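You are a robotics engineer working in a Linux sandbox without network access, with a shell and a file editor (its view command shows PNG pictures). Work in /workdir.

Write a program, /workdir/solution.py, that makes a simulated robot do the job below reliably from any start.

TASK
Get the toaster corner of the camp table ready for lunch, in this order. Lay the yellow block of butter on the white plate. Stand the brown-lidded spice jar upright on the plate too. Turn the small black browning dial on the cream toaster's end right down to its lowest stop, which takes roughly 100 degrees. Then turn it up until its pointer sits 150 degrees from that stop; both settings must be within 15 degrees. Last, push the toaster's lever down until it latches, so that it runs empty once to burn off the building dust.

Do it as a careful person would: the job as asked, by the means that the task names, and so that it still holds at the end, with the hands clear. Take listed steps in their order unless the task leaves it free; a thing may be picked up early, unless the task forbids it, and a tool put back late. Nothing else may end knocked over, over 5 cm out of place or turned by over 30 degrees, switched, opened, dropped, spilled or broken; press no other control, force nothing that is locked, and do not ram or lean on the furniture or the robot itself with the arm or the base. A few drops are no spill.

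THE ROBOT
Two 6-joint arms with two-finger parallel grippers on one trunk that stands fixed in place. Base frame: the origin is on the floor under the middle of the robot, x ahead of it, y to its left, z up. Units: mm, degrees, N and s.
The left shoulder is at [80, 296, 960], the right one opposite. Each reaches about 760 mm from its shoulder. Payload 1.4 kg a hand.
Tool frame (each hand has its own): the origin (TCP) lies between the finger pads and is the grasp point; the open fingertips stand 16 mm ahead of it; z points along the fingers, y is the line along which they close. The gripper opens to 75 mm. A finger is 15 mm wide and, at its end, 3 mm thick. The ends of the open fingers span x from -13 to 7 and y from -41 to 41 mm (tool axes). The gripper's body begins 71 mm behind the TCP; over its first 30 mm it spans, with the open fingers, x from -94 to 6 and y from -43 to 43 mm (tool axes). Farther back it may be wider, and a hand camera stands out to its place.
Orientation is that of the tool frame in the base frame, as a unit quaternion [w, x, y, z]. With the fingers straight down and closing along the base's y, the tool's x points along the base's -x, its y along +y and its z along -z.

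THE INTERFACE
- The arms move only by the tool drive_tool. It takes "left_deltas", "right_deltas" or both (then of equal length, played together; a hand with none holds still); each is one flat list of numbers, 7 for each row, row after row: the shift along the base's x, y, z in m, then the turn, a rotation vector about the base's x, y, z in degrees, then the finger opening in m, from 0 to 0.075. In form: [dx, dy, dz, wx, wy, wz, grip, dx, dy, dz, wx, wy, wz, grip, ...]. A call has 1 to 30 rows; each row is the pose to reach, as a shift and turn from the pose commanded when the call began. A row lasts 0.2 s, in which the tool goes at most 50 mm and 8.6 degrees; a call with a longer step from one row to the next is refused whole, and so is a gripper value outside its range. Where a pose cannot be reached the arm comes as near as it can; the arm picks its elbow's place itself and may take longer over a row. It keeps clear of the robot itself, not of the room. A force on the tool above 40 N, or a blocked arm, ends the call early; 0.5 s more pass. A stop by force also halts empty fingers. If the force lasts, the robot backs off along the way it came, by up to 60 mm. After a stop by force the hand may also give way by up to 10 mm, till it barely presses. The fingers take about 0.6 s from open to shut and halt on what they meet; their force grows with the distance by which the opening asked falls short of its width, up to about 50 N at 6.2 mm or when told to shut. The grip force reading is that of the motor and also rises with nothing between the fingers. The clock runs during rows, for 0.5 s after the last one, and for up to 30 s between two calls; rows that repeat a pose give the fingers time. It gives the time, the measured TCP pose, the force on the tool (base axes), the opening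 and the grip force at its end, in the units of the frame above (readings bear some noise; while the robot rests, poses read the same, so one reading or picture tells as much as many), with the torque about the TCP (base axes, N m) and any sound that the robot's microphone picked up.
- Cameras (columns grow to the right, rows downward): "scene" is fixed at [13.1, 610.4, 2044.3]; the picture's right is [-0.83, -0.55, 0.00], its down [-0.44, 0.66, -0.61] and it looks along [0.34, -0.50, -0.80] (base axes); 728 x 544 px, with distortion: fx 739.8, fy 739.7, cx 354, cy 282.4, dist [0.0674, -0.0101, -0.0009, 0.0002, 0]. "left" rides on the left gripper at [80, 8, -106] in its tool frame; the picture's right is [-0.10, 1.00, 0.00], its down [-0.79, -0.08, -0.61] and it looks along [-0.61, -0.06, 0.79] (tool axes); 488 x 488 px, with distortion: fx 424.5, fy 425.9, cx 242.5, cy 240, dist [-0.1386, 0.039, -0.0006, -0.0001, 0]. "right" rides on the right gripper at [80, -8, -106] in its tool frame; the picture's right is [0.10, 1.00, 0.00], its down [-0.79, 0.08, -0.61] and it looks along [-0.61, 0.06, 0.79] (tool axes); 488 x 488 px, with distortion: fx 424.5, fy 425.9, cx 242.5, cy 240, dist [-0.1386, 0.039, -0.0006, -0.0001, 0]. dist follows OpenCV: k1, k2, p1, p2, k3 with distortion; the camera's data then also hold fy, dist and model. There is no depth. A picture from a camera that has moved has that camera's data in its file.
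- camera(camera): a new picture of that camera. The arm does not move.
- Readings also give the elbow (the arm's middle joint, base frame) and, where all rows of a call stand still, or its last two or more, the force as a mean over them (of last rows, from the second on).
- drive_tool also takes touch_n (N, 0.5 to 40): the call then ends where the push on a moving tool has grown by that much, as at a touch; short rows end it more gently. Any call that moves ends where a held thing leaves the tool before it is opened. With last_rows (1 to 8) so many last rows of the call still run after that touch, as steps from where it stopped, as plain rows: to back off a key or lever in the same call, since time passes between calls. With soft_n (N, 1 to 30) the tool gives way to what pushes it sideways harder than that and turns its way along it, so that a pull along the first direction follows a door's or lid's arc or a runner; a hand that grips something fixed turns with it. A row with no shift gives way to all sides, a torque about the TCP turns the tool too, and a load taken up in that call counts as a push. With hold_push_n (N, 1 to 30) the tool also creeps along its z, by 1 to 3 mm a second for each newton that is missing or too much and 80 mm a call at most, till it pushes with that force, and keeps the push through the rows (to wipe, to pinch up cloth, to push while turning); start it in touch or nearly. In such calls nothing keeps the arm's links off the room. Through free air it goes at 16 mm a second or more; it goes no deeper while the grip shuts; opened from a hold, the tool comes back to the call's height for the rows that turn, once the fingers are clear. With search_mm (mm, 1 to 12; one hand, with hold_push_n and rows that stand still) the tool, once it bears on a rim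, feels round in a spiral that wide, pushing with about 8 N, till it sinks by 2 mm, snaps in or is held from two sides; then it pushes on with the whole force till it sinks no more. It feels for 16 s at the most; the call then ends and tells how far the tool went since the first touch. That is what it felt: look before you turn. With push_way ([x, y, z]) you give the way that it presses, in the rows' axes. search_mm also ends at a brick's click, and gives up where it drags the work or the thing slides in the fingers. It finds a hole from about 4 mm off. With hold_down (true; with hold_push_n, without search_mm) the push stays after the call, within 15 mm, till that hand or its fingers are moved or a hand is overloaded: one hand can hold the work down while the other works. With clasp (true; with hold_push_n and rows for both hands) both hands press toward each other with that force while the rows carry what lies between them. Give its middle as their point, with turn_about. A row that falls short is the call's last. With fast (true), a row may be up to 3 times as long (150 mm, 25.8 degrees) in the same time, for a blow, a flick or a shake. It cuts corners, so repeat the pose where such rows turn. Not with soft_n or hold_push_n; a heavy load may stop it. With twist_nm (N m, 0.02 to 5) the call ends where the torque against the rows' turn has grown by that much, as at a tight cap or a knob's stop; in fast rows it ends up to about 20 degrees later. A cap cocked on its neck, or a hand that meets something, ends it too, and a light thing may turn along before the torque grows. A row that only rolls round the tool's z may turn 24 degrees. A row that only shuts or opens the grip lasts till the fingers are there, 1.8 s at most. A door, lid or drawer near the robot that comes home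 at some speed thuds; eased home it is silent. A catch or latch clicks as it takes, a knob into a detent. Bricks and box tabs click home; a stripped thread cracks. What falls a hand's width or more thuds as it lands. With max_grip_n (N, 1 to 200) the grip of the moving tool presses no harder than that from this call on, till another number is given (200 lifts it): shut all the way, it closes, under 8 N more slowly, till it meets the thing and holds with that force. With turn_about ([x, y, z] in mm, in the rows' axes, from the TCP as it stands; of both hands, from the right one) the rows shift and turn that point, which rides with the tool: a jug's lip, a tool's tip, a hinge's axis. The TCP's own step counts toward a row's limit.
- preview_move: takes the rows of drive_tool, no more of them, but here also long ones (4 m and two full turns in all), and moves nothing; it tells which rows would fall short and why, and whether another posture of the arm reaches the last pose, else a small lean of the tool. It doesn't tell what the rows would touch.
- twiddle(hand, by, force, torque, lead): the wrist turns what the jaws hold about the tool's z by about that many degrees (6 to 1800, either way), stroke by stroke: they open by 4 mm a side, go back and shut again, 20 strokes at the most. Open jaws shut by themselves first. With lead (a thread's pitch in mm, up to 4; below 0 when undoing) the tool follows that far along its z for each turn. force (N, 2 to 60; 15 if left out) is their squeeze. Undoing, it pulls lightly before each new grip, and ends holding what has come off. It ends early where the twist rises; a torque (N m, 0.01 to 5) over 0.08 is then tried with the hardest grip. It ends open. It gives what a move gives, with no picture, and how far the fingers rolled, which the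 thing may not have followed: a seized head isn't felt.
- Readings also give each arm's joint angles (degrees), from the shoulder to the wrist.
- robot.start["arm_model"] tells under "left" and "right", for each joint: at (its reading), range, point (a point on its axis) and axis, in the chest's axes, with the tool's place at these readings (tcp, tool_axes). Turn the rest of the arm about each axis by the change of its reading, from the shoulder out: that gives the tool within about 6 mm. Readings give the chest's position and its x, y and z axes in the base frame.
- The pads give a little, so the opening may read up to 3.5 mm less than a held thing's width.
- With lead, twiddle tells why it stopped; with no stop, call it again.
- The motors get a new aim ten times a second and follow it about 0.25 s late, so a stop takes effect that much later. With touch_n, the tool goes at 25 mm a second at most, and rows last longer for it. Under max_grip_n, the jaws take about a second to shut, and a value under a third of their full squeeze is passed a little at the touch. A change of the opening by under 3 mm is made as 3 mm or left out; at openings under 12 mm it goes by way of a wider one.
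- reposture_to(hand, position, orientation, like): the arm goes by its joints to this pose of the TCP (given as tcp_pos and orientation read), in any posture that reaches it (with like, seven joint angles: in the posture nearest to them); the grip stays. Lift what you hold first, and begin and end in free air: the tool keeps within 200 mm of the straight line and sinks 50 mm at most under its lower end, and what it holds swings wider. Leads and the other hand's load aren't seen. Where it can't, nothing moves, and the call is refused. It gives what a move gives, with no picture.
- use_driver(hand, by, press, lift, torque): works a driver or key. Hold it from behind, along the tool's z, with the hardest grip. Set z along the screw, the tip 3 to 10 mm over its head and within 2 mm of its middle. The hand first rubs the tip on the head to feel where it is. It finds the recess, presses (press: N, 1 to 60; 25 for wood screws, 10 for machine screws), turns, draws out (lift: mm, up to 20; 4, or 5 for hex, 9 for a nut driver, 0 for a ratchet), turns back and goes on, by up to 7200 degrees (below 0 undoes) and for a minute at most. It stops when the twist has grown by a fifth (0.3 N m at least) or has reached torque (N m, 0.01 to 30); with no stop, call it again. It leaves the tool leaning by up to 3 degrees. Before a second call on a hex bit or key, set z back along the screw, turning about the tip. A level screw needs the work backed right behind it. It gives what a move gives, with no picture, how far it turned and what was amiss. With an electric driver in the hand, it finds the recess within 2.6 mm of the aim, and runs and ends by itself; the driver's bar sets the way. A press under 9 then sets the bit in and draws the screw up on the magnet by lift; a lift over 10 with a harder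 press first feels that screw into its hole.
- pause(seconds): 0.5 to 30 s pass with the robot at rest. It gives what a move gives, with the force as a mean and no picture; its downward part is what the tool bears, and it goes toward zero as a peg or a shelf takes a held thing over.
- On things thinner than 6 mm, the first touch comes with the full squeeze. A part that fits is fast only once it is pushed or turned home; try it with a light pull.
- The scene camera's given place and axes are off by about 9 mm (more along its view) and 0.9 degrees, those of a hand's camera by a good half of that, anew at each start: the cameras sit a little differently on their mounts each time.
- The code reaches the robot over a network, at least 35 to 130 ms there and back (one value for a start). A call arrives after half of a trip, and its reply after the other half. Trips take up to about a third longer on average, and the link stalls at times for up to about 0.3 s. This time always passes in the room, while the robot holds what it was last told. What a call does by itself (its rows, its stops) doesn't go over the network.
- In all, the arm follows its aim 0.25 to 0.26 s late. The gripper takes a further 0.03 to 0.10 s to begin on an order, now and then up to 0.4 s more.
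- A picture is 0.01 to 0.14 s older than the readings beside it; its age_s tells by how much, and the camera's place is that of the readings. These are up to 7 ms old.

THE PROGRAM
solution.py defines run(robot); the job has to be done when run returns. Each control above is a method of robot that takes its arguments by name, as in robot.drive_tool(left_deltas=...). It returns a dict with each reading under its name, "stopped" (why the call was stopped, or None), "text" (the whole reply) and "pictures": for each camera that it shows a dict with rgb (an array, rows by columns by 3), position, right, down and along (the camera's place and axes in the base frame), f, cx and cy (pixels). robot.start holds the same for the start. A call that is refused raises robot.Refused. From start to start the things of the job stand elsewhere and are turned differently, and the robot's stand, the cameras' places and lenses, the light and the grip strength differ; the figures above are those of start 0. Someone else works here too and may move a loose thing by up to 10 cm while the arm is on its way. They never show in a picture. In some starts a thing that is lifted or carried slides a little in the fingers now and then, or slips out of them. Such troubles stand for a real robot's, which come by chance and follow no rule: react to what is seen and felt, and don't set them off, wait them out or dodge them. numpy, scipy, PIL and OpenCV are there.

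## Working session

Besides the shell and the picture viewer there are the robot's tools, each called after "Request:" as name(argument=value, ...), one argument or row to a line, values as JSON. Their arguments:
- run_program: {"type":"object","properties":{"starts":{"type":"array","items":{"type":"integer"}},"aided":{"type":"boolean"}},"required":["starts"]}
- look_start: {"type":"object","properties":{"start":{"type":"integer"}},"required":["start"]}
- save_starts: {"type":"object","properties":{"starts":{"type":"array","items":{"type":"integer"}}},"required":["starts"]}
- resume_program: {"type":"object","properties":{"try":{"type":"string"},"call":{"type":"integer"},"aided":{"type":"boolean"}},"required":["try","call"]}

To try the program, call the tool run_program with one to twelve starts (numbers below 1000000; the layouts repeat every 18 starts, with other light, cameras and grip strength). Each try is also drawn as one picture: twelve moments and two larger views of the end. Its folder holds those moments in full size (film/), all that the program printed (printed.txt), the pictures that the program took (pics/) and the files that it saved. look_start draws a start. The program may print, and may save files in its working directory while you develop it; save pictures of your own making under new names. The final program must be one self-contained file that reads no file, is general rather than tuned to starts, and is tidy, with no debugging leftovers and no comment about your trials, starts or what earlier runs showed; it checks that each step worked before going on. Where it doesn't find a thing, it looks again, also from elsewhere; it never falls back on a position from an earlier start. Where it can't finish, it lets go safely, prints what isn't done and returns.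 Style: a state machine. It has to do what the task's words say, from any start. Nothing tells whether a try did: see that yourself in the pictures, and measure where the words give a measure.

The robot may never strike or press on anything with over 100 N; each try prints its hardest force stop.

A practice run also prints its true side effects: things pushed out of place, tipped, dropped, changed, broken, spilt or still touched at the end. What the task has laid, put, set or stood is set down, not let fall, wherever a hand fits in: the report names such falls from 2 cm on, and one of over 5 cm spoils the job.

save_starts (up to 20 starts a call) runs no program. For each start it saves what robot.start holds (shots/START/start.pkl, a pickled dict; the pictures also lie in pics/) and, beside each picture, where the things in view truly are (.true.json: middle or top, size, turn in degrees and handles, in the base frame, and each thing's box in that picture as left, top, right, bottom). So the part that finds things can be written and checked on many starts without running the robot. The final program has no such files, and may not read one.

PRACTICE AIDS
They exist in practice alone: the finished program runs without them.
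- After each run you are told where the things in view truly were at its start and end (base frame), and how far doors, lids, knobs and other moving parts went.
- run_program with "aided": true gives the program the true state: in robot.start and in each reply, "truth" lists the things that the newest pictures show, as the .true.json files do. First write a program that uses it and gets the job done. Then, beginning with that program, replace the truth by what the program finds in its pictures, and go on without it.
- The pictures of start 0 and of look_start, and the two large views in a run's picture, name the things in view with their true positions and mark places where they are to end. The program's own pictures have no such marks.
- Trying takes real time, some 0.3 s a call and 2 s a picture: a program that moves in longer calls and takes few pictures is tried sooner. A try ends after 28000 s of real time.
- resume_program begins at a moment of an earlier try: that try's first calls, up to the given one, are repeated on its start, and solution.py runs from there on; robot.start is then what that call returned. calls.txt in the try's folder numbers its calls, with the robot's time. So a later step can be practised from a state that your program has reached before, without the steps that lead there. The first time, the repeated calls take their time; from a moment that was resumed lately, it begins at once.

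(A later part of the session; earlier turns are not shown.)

```bash
cd /workdir; cat src/50_job.py
```

```text
# ---------------------------------------------------------------------------- the job

GRAZING_ANGLE = 33.0    # a scene camera that stands lower than this over the table has a grazing view
DIAL_TO_STOP, DIAL_SETTING = 100.0, 150.0
DIAL_SQUEEZE = 10.0
LEVER_DOUBLING = 60.0   # the lever pushes back twice as hard this far down as at the top
FELT_LAG = (52.0, 8.0)  # the most that the hand is left to trail its aim at rest, in mm and degrees
MOST_TROUBLES = 7       # in a row, before the job is given up
MOST_STATES = 200


class Step(Enum):
    BUTTER = "butter laid on the plate"
    JAR = "spice jar stood on the plate"
    DIAL_DOWN = "dial turned down to its stop"
    DIAL_UP = "dial turned up by 150 degrees"
    LEVER = "lever latched"


class State(Enum):
    PARK = auto()
    ORIENT = auto()
    SURVEY = auto()
    INSPECT = auto()
    CHOOSE = auto()
    PICK = auto()
    CARRY = auto()
    REPLAN = auto()
    SET_DOWN = auto()
    REACH_DIAL = auto()
    DIAL_DOWN = auto()
    DIAL_UP = auto()
    REACH_LEVER = auto()
    PRESS_LEVER = auto()
    CHECK_LEVER = auto()
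    RECOVER = auto()
    GIVE_UP = auto()
    END = auto()


class Job:
    """The state machine. Each state is a method that does one step, checks it and names the next state."""

    def __init__(self, robot):
        self.robot = robot
        self.arms = [Arm(robot, name) for name in SIDES]
        self.arm = self.arms[0]     # the arm at work
        self.world = {}             # the pose of each thing found
        self.places = WORK_AREA     # where things are sought
        self.scene_excess = 0.0     # how much too high the scene camera's given place is
        self.todo = list(Step)
        self.troubles = 0
        self.after_parking = State.ORIENT
        self.transfer = None
        self.holding = False
        self.first_hold = None      # the fingers' gap and the imprint of the thing as it was gripped
        self.slides = 0
        self.strokes = None         # the hand's tilt and its range of swings at the dial
        self.stalls = 0             # strokes in a row that the dial did not follow
        self.dial_start = None      # the pointer's angle as it was found
        self.dial_stop = None       # and at the lowest stop
        self.push = None            # the hand's pose on top of the lever
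        self.pushes = 0

    def run(self):
        state = State.PARK
        for _ in range(MOST_STATES):
            try:
                state = getattr(self, state.name.lower())()
            except (Trouble, self.robot.Refused) as trouble:
                print(f"{state.name}: {trouble}")
                self.troubles += 1
                state = State.RECOVER if self.troubles < MOST_TROUBLES else State.GIVE_UP
            if state is State.END:
                return
        self.give_up()

    def done(self, step):
        if step in self.todo:
            self.todo.remove(step)
            self.troubles = 0
            print("done:", step.value)

    # ------------------------------------------------------------------------ looking

    def scene(self):
        picture = self.robot.camera(camera="scene")["pictures"]["scene"]
        view = View(picture, camera_of(picture).shifted(-self.scene_excess * Z))
        ray = view.camera.p - WORK_AREA.mean(0)
        view.grazing = ray[2] < np.sin(np.radians(GRAZING_ANGLE)) * norm(ray)
        for arm in self.arms:
            view.hide(arm.bodies())
        return view

    def views(self, sought=()):
        """The scene camera's view and then, as more are asked for, the raised hands' views, tied to a known thing."""
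        yield self.scene()
        for heading, arm in product((25, 40, 10), self.arms):
            arm.follow(joint_line(arm.joints, np.r_[heading, LOOKOUT[1:]]))
            view = arm.view()
            arm.follow(joint_line(arm.joints, PARKED))
            marks = [(model, self.world[thing]) for thing, model in ((PLATE, PLATE.model), (TOASTER, PANEL))
                     if thing in self.world and thing not in sought]
            if not marks or any(view.tie(*mark) for mark in marks):
                yield view

    def grounded(self, view, thing, seen):
        """The pose of a thing that was seen, moved along the line of sight onto the table or the plate."""
        pose, middle = view.slid_to(TABLE_Z, thing.model, seen), [thing.model.middle]
        for _ in range(3 if thing.grips else 0):
            height = resting(self.world[PLATE], thing, pose)(middle)[0, 2] - thing.model.middle[2]
            pose = view.slid_to(height, thing.model, seen)
        return resting(self.world[PLATE], thing, pose) if thing.grips else pose

    def note(self, thing, pose):
        if thing in JARS:
            self.world = without(without(self.world, JAR), FALLEN_JAR)
        if thing is FALLEN_JAR and (pose * LYING).R[2, 2] > 0.7:
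            thing, pose = JAR, pose * LYING
        self.world[thing] = pose
        if thing is TOASTER:
            self.world[LEVER] = pose

    def find(self, *things):
        """Looks for the things, in this order and from one place after another, until all are found."""
        missing = list(things)
        for view in self.views(missing):
            for thing in things:
                if thing is BUTTER and JAR in self.world:
                    view.hide([self.world[JAR](JAR.skin)])
                if thing in missing and view.can_place(thing) and (PLATE not in missing or not thing.grips):
                    seen = view.find_among(self.places, thing)
                    if seen is not None:
                        self.note(thing, self.grounded(view, thing, seen))
                        missing.remove(thing)
            if not missing:
                return
        raise Trouble(f"the {missing[0].name} is nowhere in sight")

    def refind(self, view, thing, reach):
        """The pose of a thing within reach of where it was, or None."""
        if thing not in self.world or not view.can_place(thing):
            return None
        seen = view.find_near(thing.model, self.world[thing], reach)
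        return seen and self.grounded(view, thing, seen)

    def sees_change(self):
        """Looks, with a thing in hand, whether any of the others has been moved."""
        view, held, changed = self.scene(), self.transfer.thing, False
        view.hide([(self.arm.pose * self.transfer.grip.inverse())(1.2 * held.skin)])
        for thing in (PLATE, JAR, BUTTER):
            pose = thing is not held and self.refind(view, thing, 110)
            if pose and norm(pose.p - self.world[thing].p) > 12:
                self.world[thing], changed = pose, True
        return changed

    def sight(self, thing, model, reach, leeway, yaws=(0,), tolerance=18.0):
        """Corrects the working arm's pose by a look at a thing. One that is far from its place has been moved."""
        view, expected = self.arm.view(), self.world[thing]
        view.screens = {PLATE: expected.inverse() * self.world[PLATE]}
        seen = view.find_near(model, expected, reach, leeway, yaws, depth=reach / 2)
        if seen is None:
            raise Trouble(f"the {thing.name} is not in sight where it was")
        off = norm(seen([model.middle]) - expected([model.middle]))
        if off > tolerance + 6 * self.troubles:
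            raise Trouble(f"the {thing.name} is {off:.0f} mm from where it was")
        self.arm.correct(seen, expected)
        return view, seen

    def approach(self, arm, pose):
        """Puts an arm to work and brings its open hand to a pose."""
        self.arm, arm.opening = arm, WIDE
        arm.travel(arm.solve(pose)[0], self.world)

    # ------------------------------------------------------------------------ getting one's bearings

    def park(self):
        """Draws both hands back from the table, clear of the things and out of the scene camera's way."""
        for arm in self.arms:
            if not self.world:
                arm.follow(joint_line(arm.joints, np.r_[arm.joints[0], PARKED[1:]], PARKED))
            elif abs(arm.joints - PARKED).max() > 6:
                arm.travel(PARKED, self.world)
        return self.after_parking

    def orient(self):
        """Finds the toaster, which marks the furniture too, and ties each arm to it by a look at its end."""
        view, leeway = self.scene(), (40, 40, 40, 0.7, 0.7, 5)
        seen = view.find_among(self.places, TOASTER, leeway) or view.find_among(self.places, PLATE, leeway)
        if seen is not None:
            self.scene_excess += seen.p[2] - TABLE_Z
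        self.find(TOASTER, PLATE)
        toaster = self.world[TABLE] = self.world[FURNITURE] = self.world[TOASTER]
        self.places = WORK_AREA[toaster.inverse()(WORK_AREA)[:, 0] > TABLE_EDGE]
        for arm in self.arms:
            shoulder = shoulder_of(arm.side)
            heading = bearing(toaster.p - shoulder)
            arm.error[:2] = self.arm.error[:2]
            self.approach(arm, Pose(shoulder + about(Z, heading) @ (370, 0, 120), pointing(heading, 62)))
            self.sight(TOASTER, TOASTER_END, 70, (40, 40, 20, 3, 3, 3), tolerance=90.0)
            arm.travel(PARKED, self.world)
        self.after_parking = State.SURVEY
        self.find(JAR)
        return State.SURVEY

    def survey(self):
        """Sees where everything is. From afar a fallen jar can pass for a standing one, so a moved one is inspected."""
        self.find(TOASTER, PLATE, BUTTER)
        if JAR in self.world and (self.troubles < 2 or Step.JAR not in self.todo):
            for view in islice(self.views(), 3):
                if pose := self.refind(view, JAR, 25):
                    self.note(JAR, pose)
                    return State.CHOOSE
        return State.INSPECT

    def inspect(self):
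        """Seeks the jar from close above, where it seems to be and then all over, and sees how it stands or lies."""
        scene = self.scene()
        guesses = [(jar, scene.find_among(self.places, jar)) for jar in JARS if scene.can_place(jar)]
        lids = [pose([jar.model.middle])[0] for jar, pose in guesses if pose]
        lids = lids or [self.world[jar]([jar.model.middle])[0] for jar in JARS if jar in self.world]
        spots = self.world[TABLE](lattice((-190, -100), (-140, 0, 140, 260), [30]))
        for spot in [np.mean(lids, axis=0), *spots] if lids else spots:
            self.approach(*plan_look(self.arms, self.world, spot))
            view = self.arm.view()
            self.park()
            for jar in JARS:
                seen = view.find_among(self.places, jar)
                if seen is not None and seen.p[2] > TABLE_Z - 18:   # lower still, it cannot be standing
                    self.note(jar, self.grounded(view, jar, seen))
                    if JAR in self.world:
                        self.note(JAR, self.refind(scene, JAR, 30) or self.world[JAR])
                    return State.CHOOSE
        raise Trouble("the jar is nowhere in sight")

    def choose(self):
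        """Decides by where the things are what is to be done next."""
        for thing, step in (FALLEN_JAR, Step.JAR), (BUTTER, Step.BUTTER), (JAR, Step.JAR):
            if thing in self.world:
                if self.is_served(thing):
                    self.done(step)
                    continue
                self.todo = [other for other in Step if other in self.todo or other is step]
                self.transfer = plan_next(self.arms, self.world, thing)
                if self.transfer is None:
                    raise Trouble(f"neither arm can take the {thing.name} where it belongs")
                return State.PICK
        return State.REACH_DIAL if Step.DIAL_UP in self.todo else State.REACH_LEVER

    def is_served(self, thing):
        """Whether it is in the plate's well; the butter has to leave room for the jar."""
        if thing is FALLEN_JAR or norm((self.world[thing].p - self.world[PLATE].p)[:2]) > WELL_RADIUS - 15:
            return False
        return thing is JAR or self.is_served(JAR) or roomiest_spot(self.world)[1] > JAR.width / 2

    # ------------------------------------------------------------------------ the butter and the jar

    def pick(self):
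        """Closes in on the thing by sight, grips it and lifts it."""
        arm, thing, grip = self.transfer.arm, self.transfer.thing, self.transfer.grip
        hand = self.world[thing] * grip
        leeway = (20, 20, 12, 2, 2, 6) if thing is BUTTER else (20, 20, 12, 0.3, 0.3, 0.1)
        self.approach(arm, hand.backed(HOVER))
        self.sight(thing, thing.model, 45, leeway, (-8, 0, 8) if thing is BUTTER else (0,))
        arm.settle(hand.backed(HOVER - 10), within=5.0)
        arm.settle(hand.backed(30), within=3.5, pace=10.0)
        self.sight(thing, thing.model, 12, leeway, tolerance=12.0)
        arm.settle(hand, pace=10.0)
        hold = squared(thing, grip)
        if thing is BUTTER and norm(grip.step_to(hold)) > 5:    # a grip askew would dent it, so it is only turned
            arm.set_fingers(thing.width + 1.5, thing.squeeze)
            return self.let_go(hand)
        arm.grasp(thing)
        self.holding, self.transfer.grip = True, hold.shifted((arm.pose.p - hand.p) * Z)
        self.first_hold = arm.gap, arm.imprint(thing.marking)
        arm.glide(arm.pose.shifted(thing.skim * Z), pace=2.0)
        self.check_hold()
        return State.REPLAN if self.sees_change() else State.CARRY

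    def check_hold(self):
        if self.arm.is_empty:
            raise Trouble(f"the {self.transfer.thing.name} has slipped out of the fingers")

    def has_slid(self):
        """Whether the thing lies otherwise in the fingers than when it was gripped."""
        self.check_hold()
        arm, thing, (gap, imprint) = self.arm, self.transfer.thing, self.first_hold
        now = np.pad(arm.imprint(thing.marking), ((150, 150), (10, 10)))
        pixels = abs(cv2.matchTemplate(now, imprint, cv2.TM_CCORR).max(1).argmax() - 150)
        return gap - arm.gap > 2.5 or arm.squeeze < 0.3 * thing.squeeze or pixels > 25 + 8 * self.slides

    def carry(self):
        """Carries the thing to just above its goal, keeping it low so that a slip does little harm."""
        arm, thing, grip, goal = self.arm, self.transfer.thing, self.transfer.grip, self.transfer.goal
        _, low, high = carry_way(arm, self.world, thing, grip, arm.pose * grip.inverse(), goal)
        if len(low.p) > 1:
            arm.glide(*low[1:] * grip)
            self.check_hold()
            if self.sees_change():
                return State.REPLAN
        arm.settle(high[0] * grip, within=4.0, pace=10.0, most_lag=np.inf)
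        if self.has_slid():
            self.slides += 1
            return self.break_off("it has slid in the fingers")
        arm.glide(*high[1:] * grip, goal.shifted(min(thing.skim + 10, 20) * Z) * grip)
        self.check_hold()
        return State.REPLAN if self.sees_change() else State.SET_DOWN

    def replan(self):
        """Finds a new goal for the thing in hand: where it belongs, if it is its turn, or else on the table."""
        in_turn = self.transfer.thing is not JAR or self.is_served(BUTTER)
        return self.reroute(proper_goals, table_goals) if in_turn else self.reroute(table_goals)

    def reroute(self, *kinds_of_goals):
        """Sends the thing in hand to the first kind of goal that it can be taken to with good room."""
        thing, grip = self.transfer.thing, self.transfer.grip
        world = {**self.world, thing: raised(thing, self.arm.pose * grip.inverse(), CARRY_HEIGHT)}
        plan = None
        for goals in kinds_of_goals:
            if rating_of(plan) < ROOM_GOOD:
                plan = plan_transfer([self.arm], world, thing, grip[None], *goals(world, thing)) or plan
        if plan is None:
            return self.break_off("there is no way on")
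        self.transfer = plan
        return State.CARRY

    def break_off(self, reason):
        """Has the thing in hand set down where it is, to be taken anew."""
        thing = self.transfer.thing
        print(f"the {thing.name} is set down again: {reason}")
        self.transfer.goal = raised(thing, self.arm.pose * self.transfer.grip.inverse(), 0.0)
        return State.SET_DOWN

    def set_down(self):
        """Lowers the thing until it stands and lets it go."""
        arm, hand = self.arm, self.transfer.goal * self.transfer.grip
        self.lower(hand)
        if arm.pose.p[2] - hand.p[2] > 20 + 8 * self.troubles and not self.has_slid():
            arm.back_off(10, rise=20.0)
            raise Trouble(f"the {self.transfer.thing.name} has come down on something")
        self.note(self.transfer.thing, self.transfer.goal)
        return self.let_go(hand)

    def let_go(self, hand):
        """Opens the fingers and leaves a grip the way the hand came in."""
        self.arm.set_fingers(WIDE)
        self.holding = False
        self.arm.glide(self.arm.pose.backed(30).shifted(4 * Z), hand.backed(HOVER), pace=10.0)
        return State.PARK

    def lower(self, over):
        """Lowers the hand through a pose until what it holds stops sinking."""
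        heights = [self.arm.pose.p[2]]
        for _ in range(30):
            self.arm.glide(over.shifted((heights[-1] - 7.5 - over.p[2]) * Z), pace=4.0)
            self.check_hold()
            heights.append(self.arm.pose.p[2])
            if len(heights) > 2 and heights[-3] - heights[-1] < 4.5:
                return
        raise Trouble("the held thing meets no ground")

    # ------------------------------------------------------------------------ the dial

    def reach_dial(self):
        """Brings the open fingers before the dial."""
        plan = plan_strokes(self.arms, self.world)
        if plan is None:
            raise Trouble("neither arm reaches the dial")
        arm, tilt, low, high = plan
        self.strokes, self.stalls = (tilt, low, high), 0
        hand = dial_hold(self.world[TOASTER], tilt, (low + high) / 2)
        self.approach(arm, hand.backed(HOVER))
        self.sight(TOASTER, PANEL, 35, (20, 20, 12, 2, 2, 2), tolerance=25.0)
        arm.opening = DIAL_OPENING
        arm.settle(hand.backed(25), pace=10.0)
        return State.DIAL_DOWN if Step.DIAL_DOWN in self.todo else State.DIAL_UP

    def dial_down(self):
        """Turns the dial down, stroke by stroke, until its pointer no longer follows the hand."""
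        pointer = self.read_dial()
        if self.dial_start is None:
            self.dial_start = pointer
        for _ in range(16):
            left = DIAL_TO_STOP + wrap(pointer - self.dial_start)
            pointer = self.stroke(-max(left + 5, 14))
            if self.stalls >= (1 if left < 15 else 3):
                self.dial_stop, self.stalls = pointer, 0
                self.done(Step.DIAL_DOWN)
                return State.DIAL_UP
        raise Trouble("the dial does not come to its stop")

    def dial_up(self):
        """Turns the dial up until its pointer is at the setting."""
        pointer = self.read_dial()
        for _ in range(18):
            wanted = wrap(self.dial_stop + DIAL_SETTING - pointer)
            if abs(wanted) < (9 if self.stalls else 5):     # a detent undoes small turns
                self.arm.back_off(HOVER)
                self.done(Step.DIAL_UP)
                return State.PARK
            pointer = self.stroke(wanted + 2 * np.sign(wanted))
        raise Trouble("the dial does not come to its setting")

    def read_dial(self):
        view, seen = self.sight(TOASTER, PANEL, 12, (8, 8, 8, 1.5, 1, 1), tolerance=14.0)
        pointer = view.pointer(seen)
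        if pointer is None:
            raise Trouble("the dial's pointer is not in sight")
        return pointer

    def stroke(self, wanted):
        """Grips the dial, harder after a stall, turns it by up to this much, lets go and reads the pointer."""
        arm, toaster = self.arm, self.world[TOASTER]
        tilt, low, high = self.strokes
        made = np.clip(wanted, low - high, high - low)
        start, end = (low + high - made) / 2, (low + high + made) / 2
        swing = bearing((toaster.R.T @ arm.pose.R)[1:, 1])
        arm.glide(*dial_hold(toaster, tilt, np.linspace(swing, start, 5)[1:]).shifted(-5 * toaster.R[:, 0]))
        before = self.read_dial()
        arm.settle(dial_hold(toaster, tilt, start), within=1.7)
        arm.set_fingers(0.0, DIAL_SQUEEZE * min(1 + self.stalls, 3))
        if abs(arm.gap - DIAL_WIDTH) > 5:
            raise Trouble(f"the dial is not gripped: the fingers are {arm.gap:.0f} mm apart")
        arm.glide(*dial_hold(toaster, tilt, np.linspace(start, end, 7)[1:]))
        arm.set_fingers(DIAL_OPENING)
        after = self.read_dial()
        self.stalls = self.stalls + 1 if wrap(after - before) / made < 0.3 else 0
        return after

    # ------------------------------------------------------------------------ the lever

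    def reach_lever(self):
        """Brings the shut fingertips over the lever's knob."""
        plan = plan_push(self.arms, self.world)
        if plan is None:
            raise Trouble("neither arm reaches the lever")
        arm, look, self.push = plan
        self.approach(arm, look)
        self.sight(TOASTER, TOASTER_END, 35, (20, 20, 12, 2, 2, 2), tolerance=25.0)
        arm.opening = 0.0
        arm.settle(self.push.shifted(12 * Z).backed(30), within=4.0, max_grip_n=FULL_SQUEEZE)
        arm.settle(self.push.shifted(10 * Z), within=2.5, pace=8.0)
        return State.PRESS_LEVER

    def press_lever(self):
        """Feels how hard the lever pushes back, then takes it down in one stroke that allows for the joints' give."""
        arm, hand = self.arm, self.push
        self.after_parking = State.CHECK_LEVER
        free, depth = arm.strain, -10.0
        for _ in range(14):
            arm.glide(hand.shifted(-(depth + 12) * Z), pace=6.0)
            depth, load = hand.p[2] - arm.pose.p[2], arm.strain - free
            if depth > 30 or (norm(arm.lag.reshape(2, 3), axis=1) > FELT_LAG).any():
                break
        slopes = rises(arm.side, arm.joints)
        felt = slopes @ load / (slopes ** 2 @ JOINT_SOFTNESS)   # the upright part; the rest would pull off the knob
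        down, up = np.linspace(depth, LEVER_TRAVEL, 15)[1:], np.linspace(LEVER_TRAVEL, 38, 9)[1:]
        forces = felt * (LEVER_DOUBLING + down) / (LEVER_DOUBLING + max(depth, 0)) * 1.2 ** self.pushes
        forces = np.r_[forces, forces[-1] * np.r_[np.linspace(1.05, 1.3, 6), 1.3, 1.3, np.linspace(1.1, 0, 8)]]
        path = arm.solve(hand.shifted(-np.outer(np.r_[down, np.full(8, LEVER_TRAVEL), up], Z)))[0]
        self.pushes += 1
        arm.follow(path, more_strain=forces[:, None] * JOINT_SOFTNESS * rises(arm.side, path) - load)
        arm.glide(hand.shifted(8 * Z))
        arm.back_off(HOVER)
        arm.opening = WIDE
        return State.PARK

    def check_lever(self):
        """Sees, with the hands clear, whether the lever has stayed down."""
        for view in self.views():
            up, down = (view.find_near(LEVER.model, self.world[LEVER].shifted(-depth * Z), 15, (8, 8, 4, 0.3, 0.3, 0.3))
                        for depth in (0, LEVER_TRAVEL))
            if down and not up:
                self.done(Step.LEVER)
                return State.END
            if up and not down:
                self.after_parking = State.SURVEY
                raise Trouble("the lever has come up again")
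        raise Trouble("the lever is nowhere in sight")

    # ------------------------------------------------------------------------ when something goes wrong

    def recover(self):
        """Has what is still held set down; otherwise lets go, backs off and starts afresh."""
        self.holding = self.holding and not self.arm.is_empty
        if self.holding:
            return self.break_off("it has slid in the fingers") if self.has_slid() else self.reroute(table_goals)
        self.arm.set_fingers(WIDE)
        self.arm.back_off(HOVER)
        return State.PARK

    def give_up(self):
        """Sets down what is held, takes the hands clear and tells what is left."""
        with suppress(Trouble, self.robot.Refused):
            if self.holding:
                self.lower(self.arm.pose)
        self.holding = False
        with suppress(Trouble, self.robot.Refused):
            self.recover()
            self.park()
        print("not done:", "; ".join(step.value for step in self.todo))
        return State.END


def run(robot):
    Job(robot).run()
```

```bash
cd /workdir; cat dev/x_lever.py dev/rec0.py; for s in 1064 1029 1034; do echo == $s; cat runs/057_start$s/notes.txt | tail -30; done
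```

```text
def experiment(job):
    job.todo = [Step.LEVER]; job.choose = lambda: State.REACH_LEVER; job.run()


# ======================================================================= practice recorder
import pickle, time, traceback
np.set_printoptions(precision=1, suppress=True, linewidth=200)
LOG, NOTES = [], []
def note(*a): NOTES.append(f"[{len(LOG)}] " + " ".join(str(x) for x in a))
class Rec:
    def __init__(s, robot):
        s._r = robot; s.start = robot.start; s.Refused = robot.Refused
        if "left" not in (s.start.get("pictures") or {}) or "left_opening" not in s.start:
            s.start = dict(robot.pause(seconds=0.5)); s.start["pictures"] = {h: robot.camera(camera=h)["pictures"][h] for h in SIDES}
    def __getattr__(s, name):
        f = getattr(s._r, name)
        def call(**kw):
            r = f(**kw); LOG.append(dict(call=name, kw=kw, reply=r)); return r
        return call
def _wrap(cls, name, after=None, before=None):
    f = getattr(cls, name)
    def g(self, *a, **k):
        pre = before(self, *a, **k) if before else None
        try: r = f(self, *a, **k)
        except Trouble as t:
            note("TROUBLE in", name, t); raise
        if after: after(self, r, pre, *a, **k)
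        return r
    setattr(cls, name, g)
def _follow(s, r, pre, path, *a, **k):
    q = np.atleast_2d(path)[-1]; off = forward(s.side, q).step_to(s.read); h = s.name; R = s.reply
    LOG[-1].update(arm=h, want=q, aim=s.aim, slack=s.slack, error=s.error.copy())
    snd = [l for l in R["text"].split("\n") if "sound" in l.lower() or "click" in l.lower() or "thud" in l.lower()]
    note(f" {h[0]} t{R['time']:.0f} n{len(np.atleast_2d(path))} at", s.pose.p.round(), "off", off, "dq", q - pre, "strain", s.strain, "F", np.round(R[h + "_wrist_force"]), "gap", s.gap, R[h + "_finger_force"], *snd)
_wrap(Arm, "follow", _follow, lambda s, *a, **k: s.joints)
def _view(s, r, pre):
    LOG[-1].update(arm=s.name, camera=(r.camera.p, r.camera.R), gap=s.gap)
    if pre is None and s.mount is not None: note("  mount", s.name, s.given_mount.step_to(s.mount))
_wrap(Arm, "view", _view, lambda s: s.mount)
_wrap(Arm, "correct", lambda s, r, pre, *a: note("  correct", s.name, "by", s.error - pre, "error", s.error), lambda s, *a: s.error.copy())
def _locate(s, r, pre, model, *a, **k):
    if LOG: LOG[-1].setdefault("fits", []).append((model.parts, model.colour, model.contrast, r and (r.p, r.R), (s.camera.p, s.camera.R), s.hidden)); LOG[-1]['white'] = s.white
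    note("  locate", model.colour, len(model.parts), r and (r.p.round(1), round(float(r.yaw), 1), np.round(s.match(model, r), 2).tolist()))
_wrap(View, "confirm", _locate)
_wrap(View, "pointer", lambda s, r, pre, *a: note("  pointer", r))
for _s in State:
    if hasattr(Job, _s.name.lower()): _wrap(Job, _s.name.lower(), before=lambda s, n=_s.name: note("==", n, *(() if n != "PICK" else (s.transfer.thing.name, s.transfer.arm.name, round(s.transfer.rating), "goal", s.transfer.goal.p))))
def _held(arm, tag):
    arm.view(); LOG[-1].update(held=tag, hand=(arm.pose.p, arm.pose.R), grip=(JOB.transfer.grip.p, JOB.transfer.grip.R), thing=JOB.transfer.thing.name)
    T = LOG[-1]["reply"].get("truth") or []
    if isinstance(T, dict): T = T.get("things") or sum((v if isinstance(v, list) else v.get("things", []) for v in T.values()), [])
    for t in T:
        if t["name"] == {"butter": "butter", "jar": "lid", "fallen jar": "lid"}[JOB.transfer.thing.name]:
            note("  HELD", tag, t["name"], "centre-tcp", np.array(t["centre"]) - arm.pose.p, "tilt", t["tilt"], "foot", t["foot_top_z"], "box", t.get("box"), "gap", arm.gap)
def run(robot):
    global JOB
    job = JOB = Job(Rec(robot))
    try: globals().get("experiment", Job.run)(job)
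    except Exception: print(traceback.format_exc()); note(traceback.format_exc())
    finally:
        open("notes.txt", "w").write("\n".join(NOTES) + "\n"); pickle.dump(LOG, open("log.pkl", "wb")); pickle.dump(job.robot.start, open("start.pkl", "wb"))
== 1064
[35]  l t94 n2 at [159. 312. 988.] off [ 0.   0.  -0.1  0.  -0.   0. ] dq [0. 0. 0. 0. 0. 0.] strain [ 0.5  0.6 -0.  -0.1  0.2  0.4] F [ 1. -2.  2.] gap 75.0 0.0
[36]  l t96 n3 at [158. 312. 989.] off [-0.5 -0.1  0.3  0.  -0.   0. ] dq [0. 0. 0. 0. 0. 0.] strain [-0.1  0.1  0.  -0.1 -0.  -0. ] F [ 2. -1. -0.] gap 75.0 0.0
[36] == PARK
[36] == SURVEY
[37]   locate dark 3 (array([653.2,  28.3, 879.5]), -0.3, [1.0, 0.98])
[37]   locate bright 1 (array([491.2, 244.8, 888.4]), -0.9, [1.0, 0.8])
[37]   locate yellow 1 (array([435.7,  -8.2, 875.5]), 52.8, [1.0, 0.98])
[38]   locate brown 1 (array([ 431.9, -141.2,  881.2]), -2.3, [1.0, 0.96])
[38] == REACH_LEVER
[41]  l t111 n62 at [573.  61. 995.] off [ 1.2  0.3 -1.9  0.1 -0.  -0.1] dq [ 30.9  84.7 -78.1 -34.   23.2  19.9] strain [ 0.  -0.1 -0.1  0.2  0.1  0.1] F [-6.  4. -2.] gap 75.0 0.0
[42]   locate dark 4 (array([653.2,  30.4, 879.6]), -0.3, [1.0, 0.88])
[42]   correct left by [-0.2 -0.4 -0.  -0.  -0.3 -0.1] error [-16.6  11.3  -1.1  -1.9  -1.9   0.3]
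[43]  l t113 n7 at [ 598.   60. 1072.] off [-0.5  0.2 -4.4  0.2  0.8  0.4] dq [  0.8  -8.9  10.5 -22.5   6.   -8.8] strain [-0.  -0.4  0.  -0.6 -0.2 -0.5] F [-0.  1. -3.] gap 0.0 41.8
[44]  l t114 n1 at [ 599.   59. 1078.] off [ 0.8 -0.8  2.  -0.  -0.6 -0.4] dq [-0.  -0.3 -0.  -0.5 -0.1 -0.4] strain [ 0.  -0.2 -0.5  0.4  0.1  0. ] F [ 2.  1. -1.] gap 0.0 41.6
[45]  l t115 n4 at [ 626.   61. 1068.] off [-0.4  0.9  3.8 -0.  -0.3  0.2] dq [-1.6  7.  -8.7  1.8 -1.3 -0.4] strain [ 0.   0.1 -0.2  0.2 -0.2  0. ] F [-8.  5. -4.] gap 0.0 41.7
[46]  l t116 n1 at [ 627.   59. 1065.] off [ 0.1 -0.9  1.2 -0.2 -0.  -0.3] dq [-0.   0.3  0.   0.  -0.2  0. ] strain [0.  0.  0.1 0.  0.1 0.1] F [-10.   7.  -5.] gap 0.0 41.3
[46] == PRESS_LEVER
[47]  l t117 n3 at [ 629.   60. 1055.] off [ 2.  -0.4  2.5 -0.4 -0.8  0.2] dq [ 0.  -0.7  4.3 -3.6  0.3 -0. ] strain [ 0.   0.  -0.1  1.1 -0.   0. ] F [ 7. -4.  3.] gap 0.0 41.0
[48]  l t119 n3 at [ 628.   58. 1054.] off [ 1.5 -1.5 11.6 -0.8 -1.5 -0.1] dq [ 0.  -0.3  2.5 -1.3 -0.2 -0.1] strain [-0.   0.5  0.5  1.8 -0.   0. ] F [ 8. -4.  4.] gap 0.0 41.9
[49]  l t120 n3 at [ 630.   59. 1052.] off [ 3.5 -0.7 10.2 -0.8 -1.9  0.3] dq [-0.1  0.5  0.7  0.6  0.   0. ] strain [-0.   0.7  0.8  3.3 -0.4  0.1] F [ 1. -1.  4.] gap 0.0 41.7
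[50]  l t121 n3 at [ 630.   59. 1049.] off [ 3.  -1.1  8.7 -1.2 -1.6  0.2] dq [ 0.   0.2  0.8  1.1 -0.4  0.1] strain [ 0.   1.   1.   4.7 -0.5 -0.2] F [ 0. -1.  5.] gap 0.0 41.6
[51]  l t122 n3 at [ 628.   57. 1042.] off [ 1.3 -2.5  5.  -0.4 -1.3 -0.2] dq [ 0.   0.2  1.   0.6 -0.1 -0.3] strain [-0.2  1.3  0.4  6.4 -0.6  0.1] F [10. -4.  8.] gap 0.0 42.2
[52]  l t129 n30 at [ 628.   61. 1011.] off [ 1.2  1.  -5.2 -0.1  0.7  0.2] dq [-0.2  0.3  4.3 -3.  -0.1  0.3] strain [ 0.2 -0.6  0.6 -0.6  0.4 -0.4] F [ 6. -3. -2.] gap 0.0 41.6
[53]  l t130 n4 at [ 626.   60. 1061.] off [-0.5 -0.2 -1.5  0.  -0.5  0.1] dq [  0.2   0.2 -11.5  10.5   0.2  -0.4] strain [ 0.1 -0.  -1.2  1.1  0.1 -0.2] F [-4.  2. -3.] gap 0.0 41.8
[54]  l t133 n10 at [ 556.   60. 1094.] off [ 0.6  0.4 -1.7  0.2  0.1 -0.3] dq [  4.4 -15.6  16.4   0.3   4.    2.1] strain [ 0.1 -0.  -0.3  0.3  0.3  0.3] F [ 8. -6.  3.] gap 0.0 42.0
[54] == PARK
[56]  l t146 n59 at [159. 311. 988.] off [-1.2 -0.7  1.8  0.4 -0.4  0.4] dq [-34.1 -65.6  56.7  57.5 -31.4 -11.7] strain [-0.9  0.6 -0.1 -0.  -0.5 -0.9] F [ 0. -0.  3.] gap 75.0 0.1
[56] == CHECK_LEVER
[57]   locate dark 1 None
[57]   locate dark 1 (array([653.6,  30.1, 803.8]), -0.3, [1.0, 0.71])
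== 1029
[38]  l t91 n3 at [195. 299. 982.] off [-0.5  0.1 -0.4 -0.  -0.   0.1] dq [0. 0. 0. 0. 0. 0.] strain [ 0.1  0.1 -0.1 -0.   0.  -0. ] F [ 1. -1.  1.] gap 74.6 0.2
[38] == PARK
[38] == SURVEY
[39]   locate dark 3 (array([739.7,  19.8, 880. ]), -0.3, [1.0, 0.97])
[39]   locate bright 1 (array([581.8, 231.4, 879.8]), 0.1, [0.72, 0.87])
[39]   locate yellow 1 (array([593.9,  23.3, 872.1]), 102.4, [1.0, 0.97])
[40]   locate brown 1 (array([ 502.3, -147.5,  882.4]), -3.5, [1.0, 0.96])
[40] == REACH_LEVER
[42]  l t104 n55 at [661.  74. 999.] off [ 0.7 -0.6  2.  -0.1 -0.4 -0.4] dq [ 20.3  91.9 -90.6 -34.4  -1.8  -1.8] strain [ 0.1  0.4 -0.3  0.4  0.3  0.3] F [-4.  2. -0.] gap 74.6 0.0
[43]   locate dark 4 (array([738.6,  19.7, 880.9]), -0.6, [1.0, 0.9])
[43]   correct left by [-0.3  0.  -0.5  0.2  0.1  0.4] error [17.  -0.7 -4.5  0.1  0.2  2.8]
[44]  l t106 n7 at [ 687.   65. 1070.] off [ 1.  -0.4 -6.   0.4  0.7  0.2] dq [ -0.3  -9.7  14.  -24.   -0.8   0.8] strain [ 0.  -0.2 -0.1  0.  -0.   0.3] F [ 9. -5.  2.] gap 0.0 35.0
[45]  l t107 n1 at [ 686.   65. 1071.] off [ 0.7 -0.4 -5.3  0.2  0.4  0.2] dq [-0.1 -0.5  0.  -0.  -0.3 -0. ] strain [-0.1 -0.6 -0.4  0.3 -0.3  0.2] F [-1.  1. -4.] gap 0.0 35.1
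[46]  l t108 n1 at [ 685.   65. 1080.] off [-0.5 -0.2  3.5 -0.3 -0.1 -0.3] dq [-0.1 -0.5 -0.  -0.1 -0.3 -0. ] strain [ 0.  -0.5  0.1 -0.2  0.1  0.1] F [ 3. -1. -2.] gap 0.0 35.2
[47]  l t110 n5 at [ 710.   54. 1072.] off [-2.4 -0.9  8.1 -0.3 -0.8 -0.3] dq [  0.1  10.3 -14.6   4.4   0.4  -0.1] strain [-0.1  0.7 -0.9  0.5  0.3  0.1] F [-13.   4.  -5.] gap 0.0 35.4
[48]  l t111 n2 at [ 713.   57. 1065.] off [ 0.5  1.8  1.1  0.1 -0.2  0.3] dq [-0.1  1.2 -1.1  0.7  0.2 -0. ] strain [ 0.   0.9 -1.2  0.7  0.   0.2] F [-4.  0. -2.] gap 0.0 35.0
[48] == PRESS_LEVER
[49]  l t112 n3 at [ 715.   53. 1057.] off [ 2.7 -2.5  5.1 -0.4 -1.  -0.1] dq [ 0.1 -1.1  5.  -3.7 -0.2  0.1] strain [-0.1  0.3  0.1  1.1 -0.   0.2] F [10. -3.  2.] gap 0.0 35.3
[50]  l t113 n3 at [ 715.   55. 1057.] off [ 3.1  0.2 11.4 -0.8 -1.7 -0. ] dq [-0.1 -1.1  3.9 -1.7 -0.  -0. ] strain [0.1 0.5 0.9 2.  0.2 0.1] F [10. -4.  5.] gap 0.0 35.1
[51]  l t114 n3 at [ 713.   54. 1055.] off [ 0.7 -0.8 10.9 -0.5 -1.7  0.2] dq [ 0.2  0.1  1.   0.8  0.3 -0.1] strain [-0.1  1.3  0.4  3.5 -0.1  0.1] F [ 8. -3.  4.] gap 0.0 34.8
[52]  l t115 n3 at [ 714.   56. 1054.] off [ 1.8  1.1 10.5 -0.5 -1.7 -0.1] dq [-0.1  0.8 -0.1  1.1 -0.3 -0. ] strain [ 0.1  2.1 -0.1  5.   0.2  0.3] F [-10.   4.   1.] gap 0.0 35.1
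[53]  l t116 n3 at [ 713.   54. 1053.] off [ 0.9 -1.4 11.3 -0.6 -1.4  0.2] dq [0.2 0.7 0.  1.1 0.2 0.2] strain [-0.   2.5  0.4  5.6 -0.1  0.1] F [-4.  2.  4.] gap 0.0 35.1
[54]  l t123 n30 at [ 714.   56. 1011.] off [ 1.8  0.9 -4.6  0.3  0.8 -0. ] dq [-0.1 -0.4  7.9 -6.  -0.3 -0.2] strain [ 0.2 -0.1  0.3 -0.5  0.2  0.3] F [-5.  2. -3.] gap 0.0 33.9
[55]  l t124 n4 at [ 713.   54. 1065.] off [ 0.5 -0.9  3.   0.  -0.6  0.1] dq [  0.2   1.6 -13.9  11.5   0.2   0. ] strain [ 0.  -0.   0.3 -0.1 -0.1  0.4] F [-11.   5.  -4.] gap 0.0 34.9
[56]  l t127 n10 at [ 646.   78. 1096.] off [-0.3 -0.1 -4.   0.1  0.4 -0.1] dq [  0.1 -21.8  28.6  -6.8   0.1   0. ] strain [ 0.  -0.1 -0.4  0.1  0.1  0. ] F [ 8. -2.  2.] gap 0.0 34.9
[56] == PARK
[58]  l t138 n50 at [195. 300. 986.] off [ 1.2  0.9  2.9  0.1 -0.6  0.6] dq [-20.7 -69.2  60.7  62.8   2.2   0.9] strain [ 0.2 -0.   0.2 -0.  -0.2 -0.3] F [ 2. -1.  1.] gap 74.9 0.1
[58] == CHECK_LEVER
[59]   locate dark 1 None
[59]   locate dark 1 (array([740.1,  21. , 803.9]), -0.3, [1.0, 0.76])
== 1034
[61]  l t144 n3 at [161. 314. 979.] off [-2.1 -1.1  0.5 -0.1 -0.3 -0.1] dq [0. 0. 0. 0. 0. 0.] strain [-0.4  0.8 -0.1 -0.3 -0.  -0.3] F [1. 1. 1.] gap 74.9 0.1
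[61] == PARK
[61] == SURVEY
[62]   locate dark 3 (array([658. ,  34.1, 879.8]), 0.5, [1.0, 0.96])
[62]   locate bright 1 (array([500.2, 252.3, 894.8]), 0.4, [0.66, 0.8])
[62]   locate yellow 1 (array([457.1,  13.9, 877.3]), 27.0, [1.0, 0.99])
[63]   locate brown 1 (array([ 438.3, -109.8,  885.8]), -1.0, [1.0, 0.96])
[63] == REACH_LEVER
[65]  l t158 n55 at [577.  77. 998.] off [ 4.6  1.8 -5.2  0.1 -0.1  0.1] dq [ 25.7  82.4 -77.3 -32.8  10.1  10.8] strain [-0.1  0.  -0.1  0.5  0.  -0.1] F [-6.  4. -3.] gap 74.9 0.0
[66]   locate dark 4 (array([657.8,  33.4, 880.6]), 0.0, [1.0, 0.91])
[66]   correct left by [ 3.4 -1.2  2.3  0.4  1.9  0.5] error [-8.9 14.9 -5.8  1.4  2.4  2.4]
[67]  l t160 n8 at [ 604.   71. 1074.] off [-0.4  1.  -5.4  0.4  0.6  0.1] dq [  0.7 -11.2  15.5 -26.4   3.3  -4.5] strain [-0.1 -0.3 -0.1  0.1 -0.1  0. ] F [-1.  1. -2.] gap 0.0 42.7
[68]  l t161 n1 at [ 605.   69. 1079.] off [ 0.1 -1.  -0.3 -0.1  0.1 -0.4] dq [ 0.  -0.3  0.  -0.6 -0.1  0. ] strain [-0.1 -0.4  0.1 -0.1  0.3  0. ] F [-2.  1. -2.] gap 0.0 42.2
[69]  l t163 n4 at [ 630.   67. 1068.] off [-1.1  1.2  2.5 -0.1 -0.2 -0.1] dq [-0.9  7.  -7.8  1.  -0.5 -0.3] strain [ 0.   0.2 -0.5  0.2  0.4  0.1] F [-11.   4.  -4.] gap 0.0 42.0
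[70]  l t164 n1 at [ 632.   64. 1070.] off [ 0.8 -1.2  4.8 -0.4 -0.6  0.2] dq [ 0.1  0.4 -0.  -0.3  0.1  0. ] strain [-0.1  0.1  0.1  0.3  0.1 -0.1] F [-7.  4. -2.] gap 0.0 41.8
[71]  l t164 n1 at [ 631.   67. 1066.] off [-0.2  1.4  0.5  0.2  0.1  0.2] dq [-0.1  0.2 -0.   0.7 -0.3 -0.1] strain [-0.1  0.2  0.2  0.  -0.1  0. ] F [ 2. -1.  2.] gap 0.0 41.9
[71] == PRESS_LEVER
[72]  l t166 n3 at [ 633.   62. 1061.] off [ 1.5 -3.   7.8 -0.9 -1.7 -0.2] dq [ 0.1 -0.3  3.5 -3.3 -0.2  0. ] strain [-0.2  0.7 -0.4  2.  -0.1  0. ] F [ 6. -3.  3.] gap 0.0 42.0
[73]  l t167 n3 at [ 634.   66. 1059.] off [ 2.7  0.8 10.1 -0.8 -1.4  0.1] dq [-0.2  0.4  0.6  0.9  0.  -0. ] strain [-0.   1.   0.1  2.7  0.  -0. ] F [-2.  0.  2.] gap 0.0 42.1
[74]  l t168 n3 at [ 635.   64. 1058.] off [ 3.1 -1.3 11.4 -0.7 -2.   0.2] dq [ 0.2  0.3  1.   0.3  0.1 -0. ] strain [-0.1  1.3  0.5  4.1 -0.3  0.1] F [ 2. -1.  5.] gap 0.0 42.3
[75]  l t170 n3 at [ 633.   64. 1056.] off [ 1.5 -1.1  9.3 -0.7 -1.1 -0.3] dq [-0.1  0.3  0.6  1.3 -0.3  0.1] strain [-0.   1.6  1.1  4.6  0.1  0.1] F [-8.  4.  0.] gap 0.0 42.3
[76]  l t171 n3 at [ 635.   65. 1052.] off [ 3.3 -0.1  8.7 -0.6 -1.7  0.5] dq [ 0.1  0.3  1.2 -0.2  0.4 -0. ] strain [-0.1  1.8  1.3  5.9 -0.5  0. ] F [-1.  0.  5.] gap 0.0 41.6
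[77]  l t177 n30 at [ 630.   65. 1005.] off [ -1.5   0.  -11.9   0.6   1.6  -0.3] dq [-0.   0.2  6.2 -4.7 -0.6 -0. ] strain [ 0.  -0.6  0.1 -0.9  0.4 -0. ] F [ 0. -0. -3.] gap 0.0 42.3
[78]  l t179 n4 at [ 632.   65. 1070.] off [ 1.  -0.8  7.1 -0.3 -1.3  0.1] dq [  0.1  -0.3 -11.2   9.9   0.5  -0. ] strain [-0.1 -0.2 -0.1  0.2  0.   0.1] F [-11.   6.  -4.] gap 0.0 42.2
[79]  l t182 n10 at [ 566.   75. 1108.] off [ 1.6 -1.  -1.9  0.1  0.2 -0.1] dq [  2.7 -16.   14.8   1.4   2.5   1. ] strain [ 0.  -0.5  0.5 -0.2  0.1  0. ] F [ 6. -3.  1.] gap 0.0 42.0
[79] == PARK
[81]  l t193 n52 at [166. 314. 981.] off [-1.8 -0.7 -1.1  0.  -0.3 -0.2] dq [-28.9 -61.3  54.2  58.9 -15.5  -7.2] strain [-0.4  0.3 -0.  -0.2  0.  -0.2] F [ 1. -0.  3.] gap 74.9 0.0
[81] == CHECK_LEVER
[82]   locate dark 1 None
[82]   locate dark 1 (array([658.3,  33.8, 802.2]), 0.5, [1.0, 0.75])
```

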